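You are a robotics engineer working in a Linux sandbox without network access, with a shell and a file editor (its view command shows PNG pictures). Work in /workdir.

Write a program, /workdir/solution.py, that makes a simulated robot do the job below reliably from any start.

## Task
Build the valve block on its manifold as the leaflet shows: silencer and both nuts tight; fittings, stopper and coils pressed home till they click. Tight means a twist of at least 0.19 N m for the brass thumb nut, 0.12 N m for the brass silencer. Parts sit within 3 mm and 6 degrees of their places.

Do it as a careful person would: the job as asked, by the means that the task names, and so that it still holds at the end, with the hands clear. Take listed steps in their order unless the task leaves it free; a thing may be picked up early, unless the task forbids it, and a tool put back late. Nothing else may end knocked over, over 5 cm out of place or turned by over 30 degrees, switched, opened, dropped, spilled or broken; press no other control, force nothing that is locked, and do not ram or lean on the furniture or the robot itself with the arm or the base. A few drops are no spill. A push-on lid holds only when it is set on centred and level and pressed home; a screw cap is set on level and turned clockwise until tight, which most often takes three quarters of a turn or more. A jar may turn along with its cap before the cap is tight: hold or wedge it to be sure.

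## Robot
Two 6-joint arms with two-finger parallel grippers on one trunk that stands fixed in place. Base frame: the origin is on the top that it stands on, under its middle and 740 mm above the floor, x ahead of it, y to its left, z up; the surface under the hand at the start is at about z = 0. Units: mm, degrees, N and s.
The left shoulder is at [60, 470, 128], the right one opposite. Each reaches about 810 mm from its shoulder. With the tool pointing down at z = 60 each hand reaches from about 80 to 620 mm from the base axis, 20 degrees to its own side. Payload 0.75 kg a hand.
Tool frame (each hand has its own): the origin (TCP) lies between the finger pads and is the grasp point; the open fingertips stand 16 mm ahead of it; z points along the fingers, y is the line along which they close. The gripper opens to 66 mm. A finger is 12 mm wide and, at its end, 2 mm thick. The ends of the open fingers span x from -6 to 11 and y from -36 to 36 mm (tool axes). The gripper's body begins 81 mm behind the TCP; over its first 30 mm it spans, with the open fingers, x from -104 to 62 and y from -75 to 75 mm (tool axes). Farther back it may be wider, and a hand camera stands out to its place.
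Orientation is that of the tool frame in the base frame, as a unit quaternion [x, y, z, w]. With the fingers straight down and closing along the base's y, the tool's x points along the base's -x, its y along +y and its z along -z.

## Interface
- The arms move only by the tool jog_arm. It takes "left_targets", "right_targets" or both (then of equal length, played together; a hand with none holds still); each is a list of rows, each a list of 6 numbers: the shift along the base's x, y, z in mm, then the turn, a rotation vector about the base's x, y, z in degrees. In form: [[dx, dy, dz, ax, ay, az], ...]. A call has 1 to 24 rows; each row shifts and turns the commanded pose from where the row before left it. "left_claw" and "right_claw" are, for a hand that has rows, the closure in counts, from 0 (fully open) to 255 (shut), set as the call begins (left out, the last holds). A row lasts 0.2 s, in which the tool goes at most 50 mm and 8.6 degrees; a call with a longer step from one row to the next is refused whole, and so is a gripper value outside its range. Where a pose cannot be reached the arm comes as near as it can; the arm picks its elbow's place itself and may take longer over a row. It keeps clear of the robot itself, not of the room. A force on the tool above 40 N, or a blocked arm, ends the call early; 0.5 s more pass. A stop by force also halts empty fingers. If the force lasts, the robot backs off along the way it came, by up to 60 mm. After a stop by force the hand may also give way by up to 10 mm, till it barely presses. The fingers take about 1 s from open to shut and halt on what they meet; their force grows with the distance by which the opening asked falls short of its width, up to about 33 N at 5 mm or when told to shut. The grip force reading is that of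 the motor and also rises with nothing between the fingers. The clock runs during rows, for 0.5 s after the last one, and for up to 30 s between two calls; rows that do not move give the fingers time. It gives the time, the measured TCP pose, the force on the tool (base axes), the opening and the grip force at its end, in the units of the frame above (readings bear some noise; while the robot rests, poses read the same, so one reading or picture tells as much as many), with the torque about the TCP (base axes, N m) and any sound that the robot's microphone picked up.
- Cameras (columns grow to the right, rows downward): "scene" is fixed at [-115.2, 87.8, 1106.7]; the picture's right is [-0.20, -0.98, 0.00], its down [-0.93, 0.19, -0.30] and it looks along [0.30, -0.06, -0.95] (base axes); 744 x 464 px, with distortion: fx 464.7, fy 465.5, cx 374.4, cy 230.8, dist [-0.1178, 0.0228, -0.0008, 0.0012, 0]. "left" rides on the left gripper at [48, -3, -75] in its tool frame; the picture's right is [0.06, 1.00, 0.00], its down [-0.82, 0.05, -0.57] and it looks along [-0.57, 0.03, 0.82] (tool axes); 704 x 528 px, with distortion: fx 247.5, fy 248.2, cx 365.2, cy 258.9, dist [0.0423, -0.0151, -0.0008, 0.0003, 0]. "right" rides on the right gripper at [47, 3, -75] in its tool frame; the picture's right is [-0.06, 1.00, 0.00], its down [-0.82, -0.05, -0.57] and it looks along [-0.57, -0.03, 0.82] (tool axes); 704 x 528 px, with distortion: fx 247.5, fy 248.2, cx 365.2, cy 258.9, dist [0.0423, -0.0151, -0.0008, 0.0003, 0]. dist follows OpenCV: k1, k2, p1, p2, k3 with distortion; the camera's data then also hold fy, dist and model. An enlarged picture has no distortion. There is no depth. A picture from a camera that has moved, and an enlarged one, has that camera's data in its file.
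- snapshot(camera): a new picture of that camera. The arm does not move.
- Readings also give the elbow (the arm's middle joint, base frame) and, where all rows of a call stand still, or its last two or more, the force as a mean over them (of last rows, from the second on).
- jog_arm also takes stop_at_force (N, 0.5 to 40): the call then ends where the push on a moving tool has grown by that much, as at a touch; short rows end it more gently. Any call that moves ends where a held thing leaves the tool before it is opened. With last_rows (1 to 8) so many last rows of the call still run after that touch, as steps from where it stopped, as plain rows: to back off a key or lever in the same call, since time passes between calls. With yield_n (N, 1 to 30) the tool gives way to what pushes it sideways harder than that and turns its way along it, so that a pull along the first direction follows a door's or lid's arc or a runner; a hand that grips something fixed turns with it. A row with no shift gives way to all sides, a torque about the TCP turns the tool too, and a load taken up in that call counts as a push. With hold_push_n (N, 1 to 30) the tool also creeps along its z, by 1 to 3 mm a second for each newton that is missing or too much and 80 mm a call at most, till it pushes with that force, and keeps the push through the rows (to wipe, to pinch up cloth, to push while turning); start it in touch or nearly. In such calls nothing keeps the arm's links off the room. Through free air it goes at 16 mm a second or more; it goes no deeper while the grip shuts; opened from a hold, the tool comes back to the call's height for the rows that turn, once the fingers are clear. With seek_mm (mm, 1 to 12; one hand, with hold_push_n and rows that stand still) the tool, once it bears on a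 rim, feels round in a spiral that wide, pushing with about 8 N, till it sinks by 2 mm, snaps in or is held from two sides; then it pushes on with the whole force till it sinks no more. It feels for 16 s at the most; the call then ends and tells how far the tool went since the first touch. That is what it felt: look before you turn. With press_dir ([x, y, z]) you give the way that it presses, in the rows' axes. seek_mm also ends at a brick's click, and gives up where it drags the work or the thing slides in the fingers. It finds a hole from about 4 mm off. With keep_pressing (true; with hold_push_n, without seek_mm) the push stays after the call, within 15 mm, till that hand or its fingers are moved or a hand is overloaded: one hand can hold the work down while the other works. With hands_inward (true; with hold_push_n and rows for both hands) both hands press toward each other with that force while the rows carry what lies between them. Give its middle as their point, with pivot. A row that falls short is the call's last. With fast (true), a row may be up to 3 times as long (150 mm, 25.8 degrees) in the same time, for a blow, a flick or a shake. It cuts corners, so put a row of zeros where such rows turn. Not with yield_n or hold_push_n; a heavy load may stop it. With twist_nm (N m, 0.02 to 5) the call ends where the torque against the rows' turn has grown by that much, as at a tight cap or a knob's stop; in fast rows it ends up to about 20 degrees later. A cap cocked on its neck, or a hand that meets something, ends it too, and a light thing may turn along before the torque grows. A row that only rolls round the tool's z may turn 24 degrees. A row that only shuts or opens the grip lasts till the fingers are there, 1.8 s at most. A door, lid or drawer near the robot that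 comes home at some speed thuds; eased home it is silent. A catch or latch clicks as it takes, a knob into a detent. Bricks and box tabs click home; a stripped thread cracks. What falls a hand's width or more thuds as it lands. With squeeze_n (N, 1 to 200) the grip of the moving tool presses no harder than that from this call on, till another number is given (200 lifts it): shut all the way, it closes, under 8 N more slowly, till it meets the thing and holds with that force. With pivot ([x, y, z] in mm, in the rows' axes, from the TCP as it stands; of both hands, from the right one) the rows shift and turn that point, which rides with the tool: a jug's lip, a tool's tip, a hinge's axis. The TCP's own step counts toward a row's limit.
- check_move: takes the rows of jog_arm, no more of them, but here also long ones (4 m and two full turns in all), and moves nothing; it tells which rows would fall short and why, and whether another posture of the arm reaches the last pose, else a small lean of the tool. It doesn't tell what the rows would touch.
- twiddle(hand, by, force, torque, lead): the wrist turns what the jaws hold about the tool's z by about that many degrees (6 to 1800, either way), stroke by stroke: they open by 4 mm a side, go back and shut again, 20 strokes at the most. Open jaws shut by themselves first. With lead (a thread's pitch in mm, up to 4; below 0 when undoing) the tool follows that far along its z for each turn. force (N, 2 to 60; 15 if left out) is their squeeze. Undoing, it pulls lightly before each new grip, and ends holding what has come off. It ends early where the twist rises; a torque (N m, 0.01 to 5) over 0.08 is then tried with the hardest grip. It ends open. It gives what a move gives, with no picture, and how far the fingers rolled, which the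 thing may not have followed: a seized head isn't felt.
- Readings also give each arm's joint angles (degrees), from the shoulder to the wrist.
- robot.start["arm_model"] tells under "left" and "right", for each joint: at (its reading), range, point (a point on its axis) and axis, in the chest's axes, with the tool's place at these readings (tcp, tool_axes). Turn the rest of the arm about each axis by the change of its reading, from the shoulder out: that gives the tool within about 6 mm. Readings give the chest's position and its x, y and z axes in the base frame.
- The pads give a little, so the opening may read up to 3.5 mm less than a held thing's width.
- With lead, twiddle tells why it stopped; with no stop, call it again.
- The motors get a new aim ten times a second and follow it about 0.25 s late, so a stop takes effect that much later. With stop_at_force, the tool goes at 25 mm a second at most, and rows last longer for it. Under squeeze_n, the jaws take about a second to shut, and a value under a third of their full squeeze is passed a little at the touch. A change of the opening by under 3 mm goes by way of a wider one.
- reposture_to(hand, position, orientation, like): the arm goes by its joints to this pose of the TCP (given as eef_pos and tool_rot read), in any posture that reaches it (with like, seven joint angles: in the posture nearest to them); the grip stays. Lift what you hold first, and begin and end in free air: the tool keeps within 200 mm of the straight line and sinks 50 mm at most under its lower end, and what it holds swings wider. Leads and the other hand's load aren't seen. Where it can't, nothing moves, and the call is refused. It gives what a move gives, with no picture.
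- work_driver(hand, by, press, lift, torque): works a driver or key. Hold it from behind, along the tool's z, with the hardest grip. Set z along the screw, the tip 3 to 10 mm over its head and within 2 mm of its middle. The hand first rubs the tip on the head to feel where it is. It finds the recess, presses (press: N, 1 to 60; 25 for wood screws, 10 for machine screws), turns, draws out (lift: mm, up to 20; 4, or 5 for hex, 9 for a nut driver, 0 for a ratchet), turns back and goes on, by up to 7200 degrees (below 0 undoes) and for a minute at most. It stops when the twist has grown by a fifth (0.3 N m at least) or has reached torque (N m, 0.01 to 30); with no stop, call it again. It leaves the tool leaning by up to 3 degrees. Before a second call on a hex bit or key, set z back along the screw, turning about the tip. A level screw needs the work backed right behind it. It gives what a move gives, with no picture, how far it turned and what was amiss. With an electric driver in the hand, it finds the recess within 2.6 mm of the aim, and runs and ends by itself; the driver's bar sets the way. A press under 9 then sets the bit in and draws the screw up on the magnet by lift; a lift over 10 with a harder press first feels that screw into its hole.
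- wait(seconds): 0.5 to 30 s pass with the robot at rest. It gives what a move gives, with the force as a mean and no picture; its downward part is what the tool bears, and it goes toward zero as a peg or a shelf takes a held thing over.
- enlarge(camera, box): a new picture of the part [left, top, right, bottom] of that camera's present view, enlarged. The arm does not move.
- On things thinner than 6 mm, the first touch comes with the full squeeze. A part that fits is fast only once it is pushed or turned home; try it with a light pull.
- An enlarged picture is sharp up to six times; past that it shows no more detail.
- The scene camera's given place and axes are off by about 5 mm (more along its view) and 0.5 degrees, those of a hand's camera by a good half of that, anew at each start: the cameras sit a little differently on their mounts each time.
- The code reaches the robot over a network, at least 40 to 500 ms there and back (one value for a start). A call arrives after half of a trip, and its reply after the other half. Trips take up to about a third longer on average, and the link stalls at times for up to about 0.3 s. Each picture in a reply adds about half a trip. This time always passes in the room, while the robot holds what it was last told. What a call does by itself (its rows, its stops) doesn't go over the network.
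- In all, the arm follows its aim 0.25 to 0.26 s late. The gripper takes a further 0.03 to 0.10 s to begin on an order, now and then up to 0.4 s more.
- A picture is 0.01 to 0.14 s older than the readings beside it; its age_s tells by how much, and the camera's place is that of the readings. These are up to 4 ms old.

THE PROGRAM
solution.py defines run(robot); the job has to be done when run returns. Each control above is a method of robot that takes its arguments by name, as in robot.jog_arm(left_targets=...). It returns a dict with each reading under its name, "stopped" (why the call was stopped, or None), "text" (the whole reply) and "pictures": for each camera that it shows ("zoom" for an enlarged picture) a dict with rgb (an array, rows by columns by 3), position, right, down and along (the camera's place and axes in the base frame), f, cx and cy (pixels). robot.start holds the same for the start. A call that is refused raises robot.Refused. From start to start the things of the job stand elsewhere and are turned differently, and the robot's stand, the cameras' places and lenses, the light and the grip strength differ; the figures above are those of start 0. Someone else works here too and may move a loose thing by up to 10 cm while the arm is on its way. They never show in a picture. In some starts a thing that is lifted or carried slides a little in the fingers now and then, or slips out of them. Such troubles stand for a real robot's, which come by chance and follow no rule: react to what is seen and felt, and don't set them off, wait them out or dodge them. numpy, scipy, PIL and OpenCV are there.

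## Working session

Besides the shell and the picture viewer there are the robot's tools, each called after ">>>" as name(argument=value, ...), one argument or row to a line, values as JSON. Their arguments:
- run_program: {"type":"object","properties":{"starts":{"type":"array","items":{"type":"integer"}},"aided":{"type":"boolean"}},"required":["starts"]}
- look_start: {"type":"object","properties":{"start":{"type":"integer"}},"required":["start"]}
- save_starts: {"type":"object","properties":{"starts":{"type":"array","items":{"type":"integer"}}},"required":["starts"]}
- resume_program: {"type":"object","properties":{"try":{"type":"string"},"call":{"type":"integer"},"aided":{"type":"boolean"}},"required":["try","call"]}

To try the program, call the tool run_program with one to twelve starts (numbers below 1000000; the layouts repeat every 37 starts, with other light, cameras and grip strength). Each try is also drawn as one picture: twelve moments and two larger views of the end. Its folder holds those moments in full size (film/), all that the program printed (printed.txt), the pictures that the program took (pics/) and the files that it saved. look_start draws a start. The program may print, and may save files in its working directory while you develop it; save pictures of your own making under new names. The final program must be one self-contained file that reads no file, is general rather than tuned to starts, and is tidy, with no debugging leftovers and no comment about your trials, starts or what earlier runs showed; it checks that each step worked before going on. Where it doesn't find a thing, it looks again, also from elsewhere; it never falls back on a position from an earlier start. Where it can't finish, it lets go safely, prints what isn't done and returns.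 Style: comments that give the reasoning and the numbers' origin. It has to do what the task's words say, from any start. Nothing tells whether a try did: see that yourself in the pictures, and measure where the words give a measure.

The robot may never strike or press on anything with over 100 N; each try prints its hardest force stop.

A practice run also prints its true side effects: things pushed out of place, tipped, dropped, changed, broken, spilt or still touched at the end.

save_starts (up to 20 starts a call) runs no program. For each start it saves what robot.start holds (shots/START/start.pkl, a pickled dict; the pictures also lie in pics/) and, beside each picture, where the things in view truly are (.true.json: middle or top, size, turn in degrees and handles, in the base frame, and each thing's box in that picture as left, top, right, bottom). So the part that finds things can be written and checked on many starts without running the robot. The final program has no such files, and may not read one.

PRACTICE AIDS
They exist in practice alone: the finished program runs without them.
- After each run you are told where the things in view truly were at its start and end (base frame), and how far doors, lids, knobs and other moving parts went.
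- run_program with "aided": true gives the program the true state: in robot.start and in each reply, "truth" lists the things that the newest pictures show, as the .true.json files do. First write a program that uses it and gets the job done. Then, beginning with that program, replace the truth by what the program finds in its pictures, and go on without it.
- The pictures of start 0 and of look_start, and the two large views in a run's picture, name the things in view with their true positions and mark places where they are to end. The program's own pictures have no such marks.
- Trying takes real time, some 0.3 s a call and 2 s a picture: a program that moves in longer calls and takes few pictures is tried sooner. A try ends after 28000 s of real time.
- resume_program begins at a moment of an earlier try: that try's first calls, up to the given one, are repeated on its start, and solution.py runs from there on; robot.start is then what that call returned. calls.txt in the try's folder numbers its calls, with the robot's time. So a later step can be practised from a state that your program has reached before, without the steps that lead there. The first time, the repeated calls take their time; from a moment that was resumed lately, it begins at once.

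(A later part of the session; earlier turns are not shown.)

```bash
cd /workdir && sed -n 2241,2560p solution.py
```

```text
        """Drag the part to and fro until it sinks under the height caught; tell whether it did.

        Each stroke crosses the likeliest places not yet crossed. The aim runs ahead of the part
        on a leash, whose length adapts to the friction. A part that sinks a little or will not be
        dragged has snagged on something: more dragging would only jam it and tilt the hand.
        """
        spread = (GUESSES ** 2).sum(1) / 2
        # The cameras' errors, mostly and at worst.
        belief = np.exp(-spread / 0.9 ** 2) + 0.1 * np.exp(-spread / 1.8 ** 2)
        strokes = [length * vec(np.cos(a), np.sin(a)) for a in np.arange(32) * np.pi / 16 for length in (1.5, 2.5, 3.5)]
        leash, drift, snagged = 2.0, np.zeros(2), True
        self.push(PUSH)
        for _ in range(20):
            before = self.miss()
            here = before[:2]
            if before[2] < caught or norm(here) > 6 or norm(before[3:5]) > 4:
                break
            if snagged:
                self.wiggle(rock)
                snagged = False
            else:
                stroke = max(strokes, key=lambda way: belief @ swept(here, here + way) / (3 + norm(way)))
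                aim, step = self.pushing(PUSH), self.sidestep(stroke + unit(stroke) * leash + drift)
                self.send([aim + step * share for share in (0.5, 0.75, 1)])
                short = here + stroke - self.miss()[:2]
                leash = np.clip(leash + 0.5 * short @ unit(stroke), 0.5, 4.5)
                drift = np.clip(drift + 0.25 * short, -1.5, 1.5)
                belief *= 1 - 0.4 * swept(here, here + stroke)
                snagged = short @ unit(stroke) > 0.75 * norm(stroke)
            belief *= 1 - 0.8 * swept(here, self.miss()[:2])
            snagged = snagged or self.miss()[2] < before[2] - 0.5
        return self.miss()[2] < caught and norm(self.miss()[:2]) < 6

    def drag(self, way):
        self.push(PUSH)
        aim, step = self.pushing(PUSH), self.sidestep(way + 3 * unit(way))  # the wrist yields by about 3 mm
        self.send([aim + step * share for share in np.linspace(0, 1, 10)])

    def sink(self, height):
        """Go down to this height, upright again, wherever the hole has put the part."""
        miss = self.miss()
        if miss[2] > height + 0.5:
            T = pose(self.goal[:3, 3] + (*miss[:2], height), rot(EZ * miss[5]) @ self.goal[:3, :3])
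            self.arm.line(T @ inv(self.hold), 4)

    def press(self, forces, done):
        """Push ever harder until done(), or until the hand skids."""
        start = self.miss()
        for force in forces:
            if done() or norm((self.miss() - start)[:2]) > 3.5:
                break
            self.push(force)

    def relax(self):
        self.send([self.rest_aim()] * 2)


class Wrench:
    """Screws a part down with the fingers, by strokes of the wrist that begin at the pose home.

    Under the full grip the fingers slip on a tight part at 0.2 to 0.4 N m, which is over what is
    asked and does the thread no harm. But a long or quick slip walks the hand off the part.
    """

    def __init__(self, arm, home, stroke, width, opening):
        self.arm, self.home, self.stroke, self.width, self.opening = arm, home, stroke, width, opening
        self.used, self.anchor = 0.0, None  # the degrees rolled since the fingers shut, and where they did
        self.idle = []  # the twists that the joint's friction alone has shown

    def walked(self):
        return norm((self.arm.true_pose()[:3, 3] - self.anchor)[:2])

    def come_back(self, sideways):
        """Return to the part if the hand is off by so much. The heads are 12 mm high, so height matters less."""
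        back = (self.home - self.arm.true_pose())[:3, 3]
        if norm(back[:2]) > sideways or abs(back[2]) > 4:
            self.arm.line(shifted(self.arm.true_pose(), back), 3)

    def let_go(self):
        self.arm.grip(self.opening)
        self.come_back(2.0)

    def take(self):
        """Begin a stroke. The open hand rolls a little too far back, and shows its friction as it comes forward."""
        if self.used:
            self.let_go()
        count = int(self.used / 22) + 2
        self.idle.append(self.arm.roll([-(self.used + 4) / count] * count + [2, 2]))
        self.come_back(4.0)
        self.arm.grip(0)
        self.used, self.anchor = 0.0, self.arm.true_pose()[:3, 3]
        if not -4.5 < self.arm.opening - self.width < 2.5:
            raise Trouble("the fingers shut to %.0f mm on a part %.0f mm wide" % (self.arm.opening, self.width))

    def turn(self, by, pace):
        """Roll on by up to so many degrees, pace a row. Gives how far it was, and the twist on the part."""
        if not self.idle or self.stroke - self.used < min(by, 8):
            self.take()
        by = min(by, self.stroke - self.used)
        count = int(np.ceil(by / pace))
        self.used += by
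        return by, self.arm.roll([by / count] * count) - np.mean(self.idle[-8:])

    def slip(self):
        """Roll a new grip on by one facet, 30 degrees. Gives the twist at which it slipped, or None.

        A part that turns along takes up to 0.1 N m, and the opening stands still. On one that
        is fast, the facets work the fingers and the twist peaks. A reading has 0.03 N m of noise.
        """
        self.take()
        twists, openings = [], {self.arm.opening}
        while len(twists) < 2 or len(twists) < 8 and self.walked() < 4:
            twists.append(self.turn(4, 2)[1])
            openings.add(self.arm.opening)
        peak = np.convolve(twists, (0.5, 0.5), "valid").max()
        return peak if peak > 0.145 and np.mean(twists) > (0.1 if len(openings) > 1 else 0.17) else None

    def screw(self, height, thread):
        """Run a part down from about this height and tighten it.

        Gives the twist that it took, or None if it never stopped.
        """
        twists = []
        while height > -2.5:  # the height is seen to about 1 mm
            by, twist = self.turn(*((90, 18) if height > 2.2 else (24, 6)))
            height -= by / 360 * thread.pitch
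            if twist > 0.12 or self.walked() > 3:
                for twist in iter(self.slip, None):
                    twists.append(twist)
                    # Each slip creeps the part a degree or two tighter, so a weak grip makes more of them.
                    if len(twists) >= np.interp(np.median(twists) - thread.twist, (0, 0.1), (14, 3)):
                        return np.mean(sorted(twists)[-2:])
                height -= 30 / 360 * thread.pitch
        return None


# ----------------------------------------------------------------------------------------------
# The job
# ----------------------------------------------------------------------------------------------

class Seat:
    """A part's place on the manifold.

    The part meets its hole or its pins entry mm over that place, and is surely in once it is lower
    than caught. There it either slides home, or clicks, or is screwed. base is the seat under it,
    where the part goes on to another part and not on to the manifold.
    """

    def __init__(self, name, kind, at, entry, caught=None, clicks=False, thread=None, base=None):
        self.name, self.kind, self.T, self.entry, self.caught = name, kind, pose(at), entry, caught or entry - 4.5
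        self.clicks, self.thread, self.base = clicks, thread, base
        self.part, self.fast, self.done = None, not (clicks or thread), False
        self.heard, self.twist = False, 0.0  # whether its click was heard; the twist that it took, in N m

    def height(self):
        """How far over its place the part was last seen."""
        return self.part.T[2, 3] - DECK - self.T[2, 3]

    def report(self):
        if not self.done:
            return "not done"
        if self.thread:
            verdict = "tight" if self.twist >= self.thread.twist else "perhaps not tight"
            return "%s: the fingers slipped on it at %.2f N m" % (verdict, self.twist)
        if self.clicks:
            return "clicked home" if self.heard else "pressed to its full depth, but no click was heard"
        return "in its place"

    def holds(self, miss, slack):
        """Whether a part that is seen so far from its place (shift and turn) is in its hole or on its pins."""
        yaw = 180 if self.kind.round else 1.0 if self.kind is STRAP else 3.5
        return (-4 - slack < miss[2] < self.caught + 1 and norm(miss[:2]) < 2.5 + slack
                and norm(miss[3:5]) < (2.5 if self.kind is STRAP else 4.5) + slack and abs(miss[5]) < yaw + slack / 4)


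class Thread:
    """pitch in mm, the twist that counts as tight in N m, and the height for the fingertips over the seat."""

    def __init__(self, pitch, twist, tips):
        self.pitch, self.twist, self.tips = pitch, twist, tips


def leaflet_steps():
    """The seats in the leaflet's order; stations are counted from the left.

    The silencer's thread begins 4 mm down its hole. The strap's middle sinks half way if only one end is on its stud.
    """
    stations = list(enumerate(STATIONS, 1))
    valves = [Seat(kind.name, kind, (0, y, 8), 8) for kind, y in zip(VALVES, STATIONS)]
    return [Seat("silencer", SILENCER, (FRONT, EXHAUST, -8), 8, 5.7, thread=Thread(1.25, 0.12, 13.0)),
            *[Seat("fitting %d" % k, FITTING, (FRONT, y, -10), 10, clicks=True) for k, y in stations[:3]],
            Seat("stopper", STOPPER, (FRONT, STATIONS[3], -10), 10, clicks=True),
            *[Seat("seal %d" % k, SEAL, (0, y, 0), 16) for k, y in stations],
            *valves,
            Seat("strap", STRAP, (POSTS[0][0], 0, 36), 24, 9),
            *[Seat(side + " nut", NUT, (x, y, 46), 14, thread=Thread(1.0, 0.19, 8.5))
              for side, (x, y) in zip(("left", "right"), POSTS)],
            *[Seat("coil %d" % k, COIL, (STEM, y, 36), 18, clicks=True, base=valves[k - 1]) for k, y in stations[:3]]]


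def drawn_back(tool):
    """The tool's pose just clear of a grasp. Pads that stand aslant come and go along their own plane."""
    slant = tool[2, 1]
    return shifted(tool, unit(EZ - slant * tool[:3, 1]) * (10 + 40 * abs(slant)))


def clicked(arm):
    """Whether the last thing heard was a snap; a part that comes out again pops."""
    return arm.sounds.rfind("snap") > arm.sounds.rfind("pop")


class Job:
    def __init__(self, robot):
        self.seats = leaflet_steps()
        stock = collections.Counter([RACK] + [seat.kind for seat in self.seats])
        self.cell = Cell(robot)
        self.finder, self.planner = Finder(self.cell, stock), Planner(self.cell)
        self.busy = None  # the hold that is being tried

    def place_of(self, seat):
        return self.cell.manifold.T @ seat.T

    def bodies_near(self, point, but):
        return bodies_of([thing for thing in self.finder.standing()
                          if thing not in but and norm(thing.middle() - point) < 200])

    def over(self, arm, tool, height):
        self.cell.travel(arm, arm.joints_for(shifted(tool, EZ * height)))

    # Taking and leaving

    def pick(self, part, hold):
        arm, cell, self.busy = hold.arm, self.cell, hold
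        arm.set_claw(OPEN)
        self.over(arm, hold.tool, HOVER)
        self.finder.pinpoint(arm, part)
        T = min(stances(part.kind, part.T), key=lambda stance: norm(change_between(hold.T, stance)[3:]))
        tool, change = T @ hold.grasp.G, change_between(hold.T, T)
        if (norm(change[:3]) > 10 or norm(change[3:]) > 12 or arm.margin(arm.joints_for(tool)) < 0
                or cell.room(part, T).clearance(tool, hold.opening, cap=2.0, floor=-20.0) < min(0.5, hold.gap - 1)):
            raise Changed("the %s does not lie as it seemed to" % part.name)
        tool = shifted(tool, EZ * max(0, 0.5 + part.shape.bottom(T) - lowest_of(fingers_at(tool, hold.opening))))
        arm.set_claw(hold.opening)
        arm.line(drawn_back(tool), 14)
        arm.line(tool, 4)
        short = (tool - arm.true_pose())[:3, 3]
        if norm(short) > 3:  # a stretched arm's friction can hold it back by as much
            arm.line(shifted(tool, 0.6 * short), 4)
        miss = change_between(tool, arm.true_pose())
        if norm(miss[:3]) > 5:
            self.finder.lose(part)
            raise Trouble("the fingers stopped %.0f mm from their place at the %s" % (norm(miss[:3]), part.name))
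        arm.grip(0)
        if not -4.5 < arm.opening - hold.grasp.width < 2.5:  # the pads give by up to 3.5 mm
            self.finder.lose(part)
            raise Trouble("the fingers shut to %.0f mm on the %s" % (arm.opening, part.name))
        place = inv(arm.true_pose()) @ T
        arm.held, arm.width = part, hold.grasp.width
        arm.hold = shifted(place, -EY * (place @ hold.grasp.G)[1, 3])  # shutting fingers centre it
        arm.rise(HOVER)

    def look_in_hand(self, arm, beside=()):
        """Measure how the part sits in the fingers. Gives the view, and whether it sits as was thought."""
        part = arm.held
        middle = carry(arm.true_pose() @ arm.hold, part.shape.middle)
        view = self.cell.look(arm, np.vstack([*beside, around(middle, part.shape.radius + 8)]))
        tool, pads = arm.true_pose(), inv(arm.hold) @ pose((0, 0, 10))
        # Between flat pads a part can slide along them and swivel about the closing axis, and little else.
        fit = fit_near_or_far(view, part.shape, [tool @ arm.hold], (1.2, 1, 1.2, 1, 3, 1.5), (4, 1, 4, 1.5, 10, 2),
                              blockers=self.bodies_near(tool[:3, 3], [part]), pivot=pads)
        if fit.support < 0.35:
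            return view, False
        if part.kind is STRAP:  # one end shows, aslant: only its width in an enlarged picture tells how far off it is
            end = carry(fit.T, EZ * 10 - EY * 103 * np.sign(arm.hold[0, 1]))
            closer = Fit(self.cell.look(arm, around(end, 13)), part.shape,
                         fit.T, (1.5, 0.3, 0.4, 0.2, 0.5, 0.3), pivot=pads)
            fit = closer if closer.support > 0.7 else fit
        change = change_between(arm.hold, inv(tool) @ fit.T)
        arm.hold = inv(tool) @ fit.T
        return view, norm(change[:3]) < 4 and norm(change[3:]) < 5

    def release(self, probe, opening):
        arm = probe.arm
        probe.relax()
        arm.held.T, arm.held = probe.pose(), None
        arm.grip(opening)
        if abs(arm.true_pose()[2, 1]) > 0.3:  # rising, the lower finger would flip the part
            arm.line(drawn_back(arm.true_pose()), 6)
        arm.rise(HOVER)
        arm.grip(OPEN)

    def drag(self, part, hold, way):
        """Press on a part with the shut fingers and draw it along: the pads cling better than what it lies on."""
        arm, middle, self.busy = hold.arm, part.middle(), hold
        arm.set_claw(OPEN)
        self.over(arm, hold.tool, HOVER)
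        self.finder.pinpoint(arm, part)
        if norm(part.middle() - middle) > 8:
            raise Changed("the %s does not lie as it seemed to" % part.name)
        probe = Probe(arm, inv(hold.grasp.G), shifted(hold.T, part.middle() - middle))
        self.finder.lose(part)
        arm.grip(0)
        probe.go_over(4, 8)
        probe.centre(0, 1.0, 180)
        probe.land(0)
        probe.drag(way[:2])
        probe.relax()
        arm.rise(HOVER)
        arm.grip(OPEN)

    def set_down(self, hold):
        """Stand the held part on the table, at a spot that both looks and feels bare."""
        arm, part, self.busy = hold.arm, hold.arm.held, hold
        for left in range(4)[::-1]:
            self.over(arm, hold.T @ inv(arm.hold), HOVER)
            self.look_in_hand(arm)
            self.finder.observe(arm)
            landing = self.planner.landing(hold)
            if landing is not None:
                probe = Probe(arm, arm.hold, landing)
```

```bash
cd /workdir && sed -n 2561,2850p solution.py
```

```text
                probe.go_over(10, 14)
                probe.go_over(3, 4)
                probe.land(0)
                probe.push(6)
                if probe.miss()[2] < 4 or not left:  # the table's height is known to 3 mm
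                    break
                self.planner.taken.append(carry(hold.T, part.shape.skin))
                probe.relax()
                arm.rise(HOVER)
            hold = self.planner.spot_for(arm, hold.T[:3, 3])
        else:
            raise Trouble("no bare spot was found for the %s" % part.name)
        self.release(probe, hold.opening)
        part.T = shifted(hold.T, (part.T - hold.T)[:3, 3] * (1, 1, 0))
        if part.askew():  # it was let go tipped, and has fallen flat
            self.finder.lose(part)
        elif tilt_of(part.T) > 30:  # it may roll or topple
            self.finder.fallen[part.kind] = part.middle()

    # Seating

    def sight(self, view, seat, beside):
        """The seat's pose as this view shows it, so that the arm's own errors cancel."""
        S = seen = self.place_of(seat)
        steps = [(self.cell.manifold, MANIFOLD_MARKS, (1.5, 1.5, 1.5, 0.3, 0.3, 0.3))]
        if seat.base:  # a valve has a little play on its pins, but is too small to tell its own distance
            steps.append((seat.base.part, seat.base.kind.shape, (1, 1, 0.1, 0.1, 0.1, 0.3)))
        for base, shape, spread in steps:
            place = inv(base.T) @ S
            fit = Fit(view, shape, seen @ inv(place), spread,
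                      self.bodies_near(S[:3, 3], [base, seat.part]) + beside, place)
            seen = fit.T @ place if fit.support > 0.4 else seen
        return seen

    def insert(self, hold, seat):
        """Feel the held part into its seat, take it as far down as it goes, and let go of it."""
        arm, part, S, self.busy = hold.arm, hold.arm.held, self.place_of(seat), hold
        for _ in range(5):
            self.over(arm, hold.T @ inv(arm.hold), seat.entry + 25)
            view, steady = self.look_in_hand(arm, [around(S[:3, 3] + EZ * seat.entry, 40)])
            if not steady:
                hold = self.planner.at_seat(seat, part, **self.planner.as_held(arm)).best(0)
                if not hold:
                    raise Changed("the %s has slid too far in the fingers" % part.name)
                continue
            probe = Probe(arm, arm.hold, self.sight(view, seat, arm.load(arm.true_pose())) @ inv(S) @ hold.T)
            arm.sounds = ""
            if self.enter(probe, seat):
                break
            probe.relax()
            arm.rise(seat.entry + 25 - probe.miss()[2])
        else:
            raise Trouble("the %s did not go in" % part.name)
        part.seat, seat.part = seat, part
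        self.release(probe, hold.opening)
        seat.heard = clicked(arm)
        seat.fast = seat.heard if seat.clicks else not seat.thread

    def enter(self, probe, seat):
        """One attempt at finding the seat; tells whether the part is in."""
        # Holes 40 mm apart allow over a degree of yaw; those of the strap, 200 mm apart, a quarter of one.
        within = (0.4, 0.15) if seat.kind is STRAP else (0.6, 180 if seat.kind.round else 0.5)
        probe.go_over(seat.entry + 4, 8)
        probe.centre(seat.entry, *within)
        probe.land(seat.entry)
        found = probe.feel(seat.caught, 0 if seat.kind.round else 2)
        if found and not seat.thread:
            probe.sink(3.0 if seat.clicks else 1.5)
        if found and not clicked(probe.arm):  # the hand also sinks where the part only swivels in the fingers
            self.look_in_hand(probe.arm)
            probe.hold = probe.arm.hold
            found = seat.holds(probe.miss(), 1.0)
        if found and seat.clicks:  # one that stays high and silent stands on a rim, and would fall if let go
            probe.press((8, 8, 11, 14, 18), lambda: clicked(probe.arm))
            found = clicked(probe.arm) or probe.miss()[2] < seat.entry / 2 - 1
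        elif found and seat.thread:
            probe.push(PUSH)
        return found

    def height_in(self, arm, seat):
        """How far over its seat a part is seen from where the hand is; None if it is not seen to be in."""
        part, S = seat.part, self.place_of(seat)
        view = self.cell.look(arm, around(S[:3, 3] + EZ * seat.entry / 2, max(45, part.shape.radius + 10)))
        seen = self.sight(view, seat, [(solid, shifted(S, EZ * height))
                                       for solid in part.shape.solids for height in (0, seat.entry)])
        others, yaw = self.bodies_near(S[:3, 3], [part]), 0.01 if part.kind.round else 1.0
        guesses = [shifted(seen, EZ * height) for height in np.arange(0, seat.entry + 1, 4)]
        fit = fit_near_or_far(view, part.shape, guesses, (0.8, 0.8, 2, 1.5, 1.5, yaw), (4, 4, 6, 7, 7, 5 * yaw),
                              blockers=others, pivot=np.eye(4), grow=-0.5)
        miss, foreign = change_between(seen, fit.T), self.finder.tints(arm, view).foreign(part.shape, fit.T, others)
        plain = fit.support > 0.55 and foreign < 0.25
        part.fitted = S @ inv(seen) @ fit.T if plain else None
        if plain and seat.holds(miss, 0.0):
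            part.T, part.error = shifted(S, EZ * max(miss[2], 0)), fit.T[:3, 3] - S[:3, 3] - EZ * max(miss[2], 0)
            return miss[2]
        part.error = seen[:3, 3] - S[:3, 3]
        return None

    def inspect(self, seat, arm):
        """How far over its seat a part is, looking from elsewhere if need be.

        One that is not in counts as loose again.
        """
        part, target, fitted = seat.part, self.place_of(seat)[:3, 3] + EZ * seat.entry, None
        arm = arm or min(self.cell.arms, key=lambda arm: norm(arm.true_pose()[:3, 3] - target))
        for attitude in (None, (0, 10), (60, 0), (-60, 0), (0, 35)):
            if attitude or norm(arm.true_pose()[:3, 3] - target) > 130:
                goal = self.cell.viewpoint(arm, target, 110 + part.shape.radius, *(attitude or (0, 0)))
                if goal is None:
                    continue
                self.cell.travel(arm, goal)
            height = self.height_in(arm, seat)
            if height is not None:
                return height
            if fitted is not None and part.fitted is not None and norm(change_between(fitted, part.fitted)[:3]) < 3:
                break  # two views agree that it is askew
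            fitted = fitted if part.fitted is None else part.fitted
        part.seat = seat.part = None
        if fitted is None:
            self.finder.lose(part)
        else:
            part.T, self.finder.fallen[part.kind] = fitted, target
        raise Trouble("the %s is not in its seat" % part.name)

    def press_home(self, seat):
        """Push on a part's top with the tips of the shut fingers."""
        hold = self.busy = self.planner.at_seat(seat, seat.part, grasps=pokes(seat.kind.shape.top())).cheapest()
        if not hold:
            raise Trouble("no hand can press on the %s" % seat.name)
        arm = hold.arm
        self.over(arm, hold.tool, seat.entry + 25)
        self.height_in(arm, seat)
        height = seat.height()
        probe = Probe(arm, inv(hold.grasp.G), shifted(hold.T, seat.part.error))
        arm.grip(0)
        arm.sounds = ""
        probe.go_over(height + 3, 8)
        probe.centre(height, 1.0, 180)
        probe.land(height)
        probe.press((8, 11, 14, 18, 23, 28) if seat.clicks else (8, 8, 11, 11), lambda: clicked(arm))
        # A part that takes 28 N at its full depth had clicked before, though it was not heard.
        seat.heard = seat.heard or clicked(arm)
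        seat.fast = seat.fast or seat.heard or height < 0.8
        probe.relax()
        arm.rise(HOVER)
        arm.grip(OPEN)
        return arm

    def longest_stroke(self, seat, opening):
        """The upright hold from which a hand can roll farthest round a part, and how far that is."""
        room, rolls, best = self.cell.room(seat.part), np.arange(-164, 165, 4), (0, 0, None)
        grasp, S = Grasp(pose(EZ * (seat.thread.tips + TIP), DOWN), opening), self.place_of(seat)
        for arm in self.cell.arms:
            low, high = (arm.joints_for(shifted(S @ grasp.G, EZ * rise)) * vec(1, 1, 1, 1, 1, 0)
                         for rise in (0, seat.kind.shape.height))
            margin = min(arm.margin(low), arm.margin(high), 20)
            if margin > -0.99:
                tools = [arm.true_pose(low + vec(0, 0, 0, 0, 0, roll)) for roll in rolls]
                for free, run in itertools.groupby(tools, lambda tool: room.clearance(tool, opening, cap=3.0) > 2.5):
                    run = list(run)
                    stroke = 4 * (len(run) - 2)  # the first step is kept for the wrist's run-up
                    if free and stroke > 0 and stroke + margin > best[0]:
                        best = (stroke + margin, stroke, Hold(arm, grasp, run[1] @ inv(grasp.G), opening))
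        if best[1] < 20:
            raise Trouble("no hand has room to turn the %s" % seat.name)
        return best[2], best[1]

    def tighten(self, seat):
        width = seat.kind.grips[0][1]
        hold, stroke = self.longest_stroke(seat, width + 8)
        arm, self.busy = hold.arm, hold
        arm.set_claw(OPEN)
        self.over(arm, hold.tool, seat.kind.shape.height)
        self.height_in(arm, seat)
        wrench = Wrench(arm, shifted(hold.tool, seat.part.error), stroke, width, hold.opening)
        arm.set_claw(hold.opening)
        arm.line(shifted(wrench.home, EZ * 10), 10)
        arm.line(wrench.home, 4)
        seat.twist = wrench.screw(seat.height(), seat.thread)
        seat.fast = seat.twist is not None
        wrench.let_go()
        arm.rise(HOVER)
        arm.grip(OPEN)
        return arm

    def finish(self, seat, arm):
        """See that a part in its seat is right down and fast, and work at it until it is.

        Its height is seen to about 1 mm, so the task's 3 mm are not used up before pressing has been tried.
        """
        for allowed in (1.8, 2.2, 2.6, 2.6):
            if self.inspect(seat, arm) < allowed and seat.fast:
                seat.part.T, seat.done = self.place_of(seat), True
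                return
            arm = self.tighten(seat) if seat.thread else self.press_home(seat)
        raise Trouble("the %s does not go home" % seat.name)

    # The whole

    def fetch(self, seat):
        """Bring a part one move nearer to this seat. Gives the arm that did."""
        parts = self.finder.find(seat.kind)
        on_top = [part for part in parts if part.middle()[2] > DECK + 3
                  and norm(part.middle() - self.cell.manifold.middle()) < 140]
        try:
            move = self.planner.plan(on_top or parts, seat)
        except Trouble:  # they may lie otherwise than was thought
            for part in on_top or parts:
                self.finder.lose(part)
            raise
        if move.drag is not None:
            self.drag(move.part, move.take, move.drag)
        elif move.home:
            self.pick(move.part, move.take)
            self.insert(move.leave, seat)
        else:
            self.pick(move.part, move.take)
            self.set_down(move.leave)
        return move.take.arm

    def recover(self, trouble=None):
        """After trouble, leave the hands empty, open and clear of the work."""
        hold, self.busy = self.busy, None
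        if not hold:
            return
        arm = hold.arm
        if not isinstance(trouble, (Changed, Dropped)):
            self.planner.failed[arm].append(hold.tool)
        for _ in range(3):
            try:
                if arm.held and arm.opening < 4:
                    part, arm.held = arm.held, None
                    part.T = arm.true_pose() @ arm.hold
                    self.finder.lose(part)
                if arm.held:
                    arm.rise(30)
                    self.set_down(self.planner.spot_for(arm, arm.true_pose()[:3, 3]))
                else:
                    arm.grip(max(arm.opening, min(hold.opening, arm.opening + 8)))
                    arm.rise(HOVER)
                    arm.grip(OPEN)
                return
            except Trouble as further:
                trouble = further
        raise trouble

    def fill(self, seat):
        searches = 0
        for _ in range(24):
            try:
                arm = None if seat.part else self.fetch(seat)
                if seat.part:
                    self.finish(seat, arm)
                self.busy = None
                if seat.done:
                    return
            except (Trouble, ValueError) as trouble:  # the latter from a fit or a move that has no solution
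                print("Trying the %s again: %s." % (seat.name, trouble))
                self.recover(trouble)
                searches += isinstance(trouble, Missing)
                if searches == 3:
                    break
        raise Trouble("the %s could not be fitted" % seat.name)

    def work(self):
        self.cell.calibrate()
        self.finder.search(list(self.finder.stock), 14)
        for seat in self.seats:
            self.fill(seat)

    def stand_back(self):
        for arm in self.cell.arms:
            self.cell.park(arm)


def run(robot):
    job = Job(robot)
    for step in (job.work, job.recover, job.stand_back):
        try:
            step()
        except (Trouble, ValueError, robot.Refused) as trouble:
            print("Stopped: %s." % trouble)
    for seat in job.seats:
        print("%s - %s" % (seat.name, seat.report()))
    left = [seat.name for seat in job.seats if not seat.done]
    print("Not done: %s." % ", ".join(left) if left else "The valve block is built.")
```

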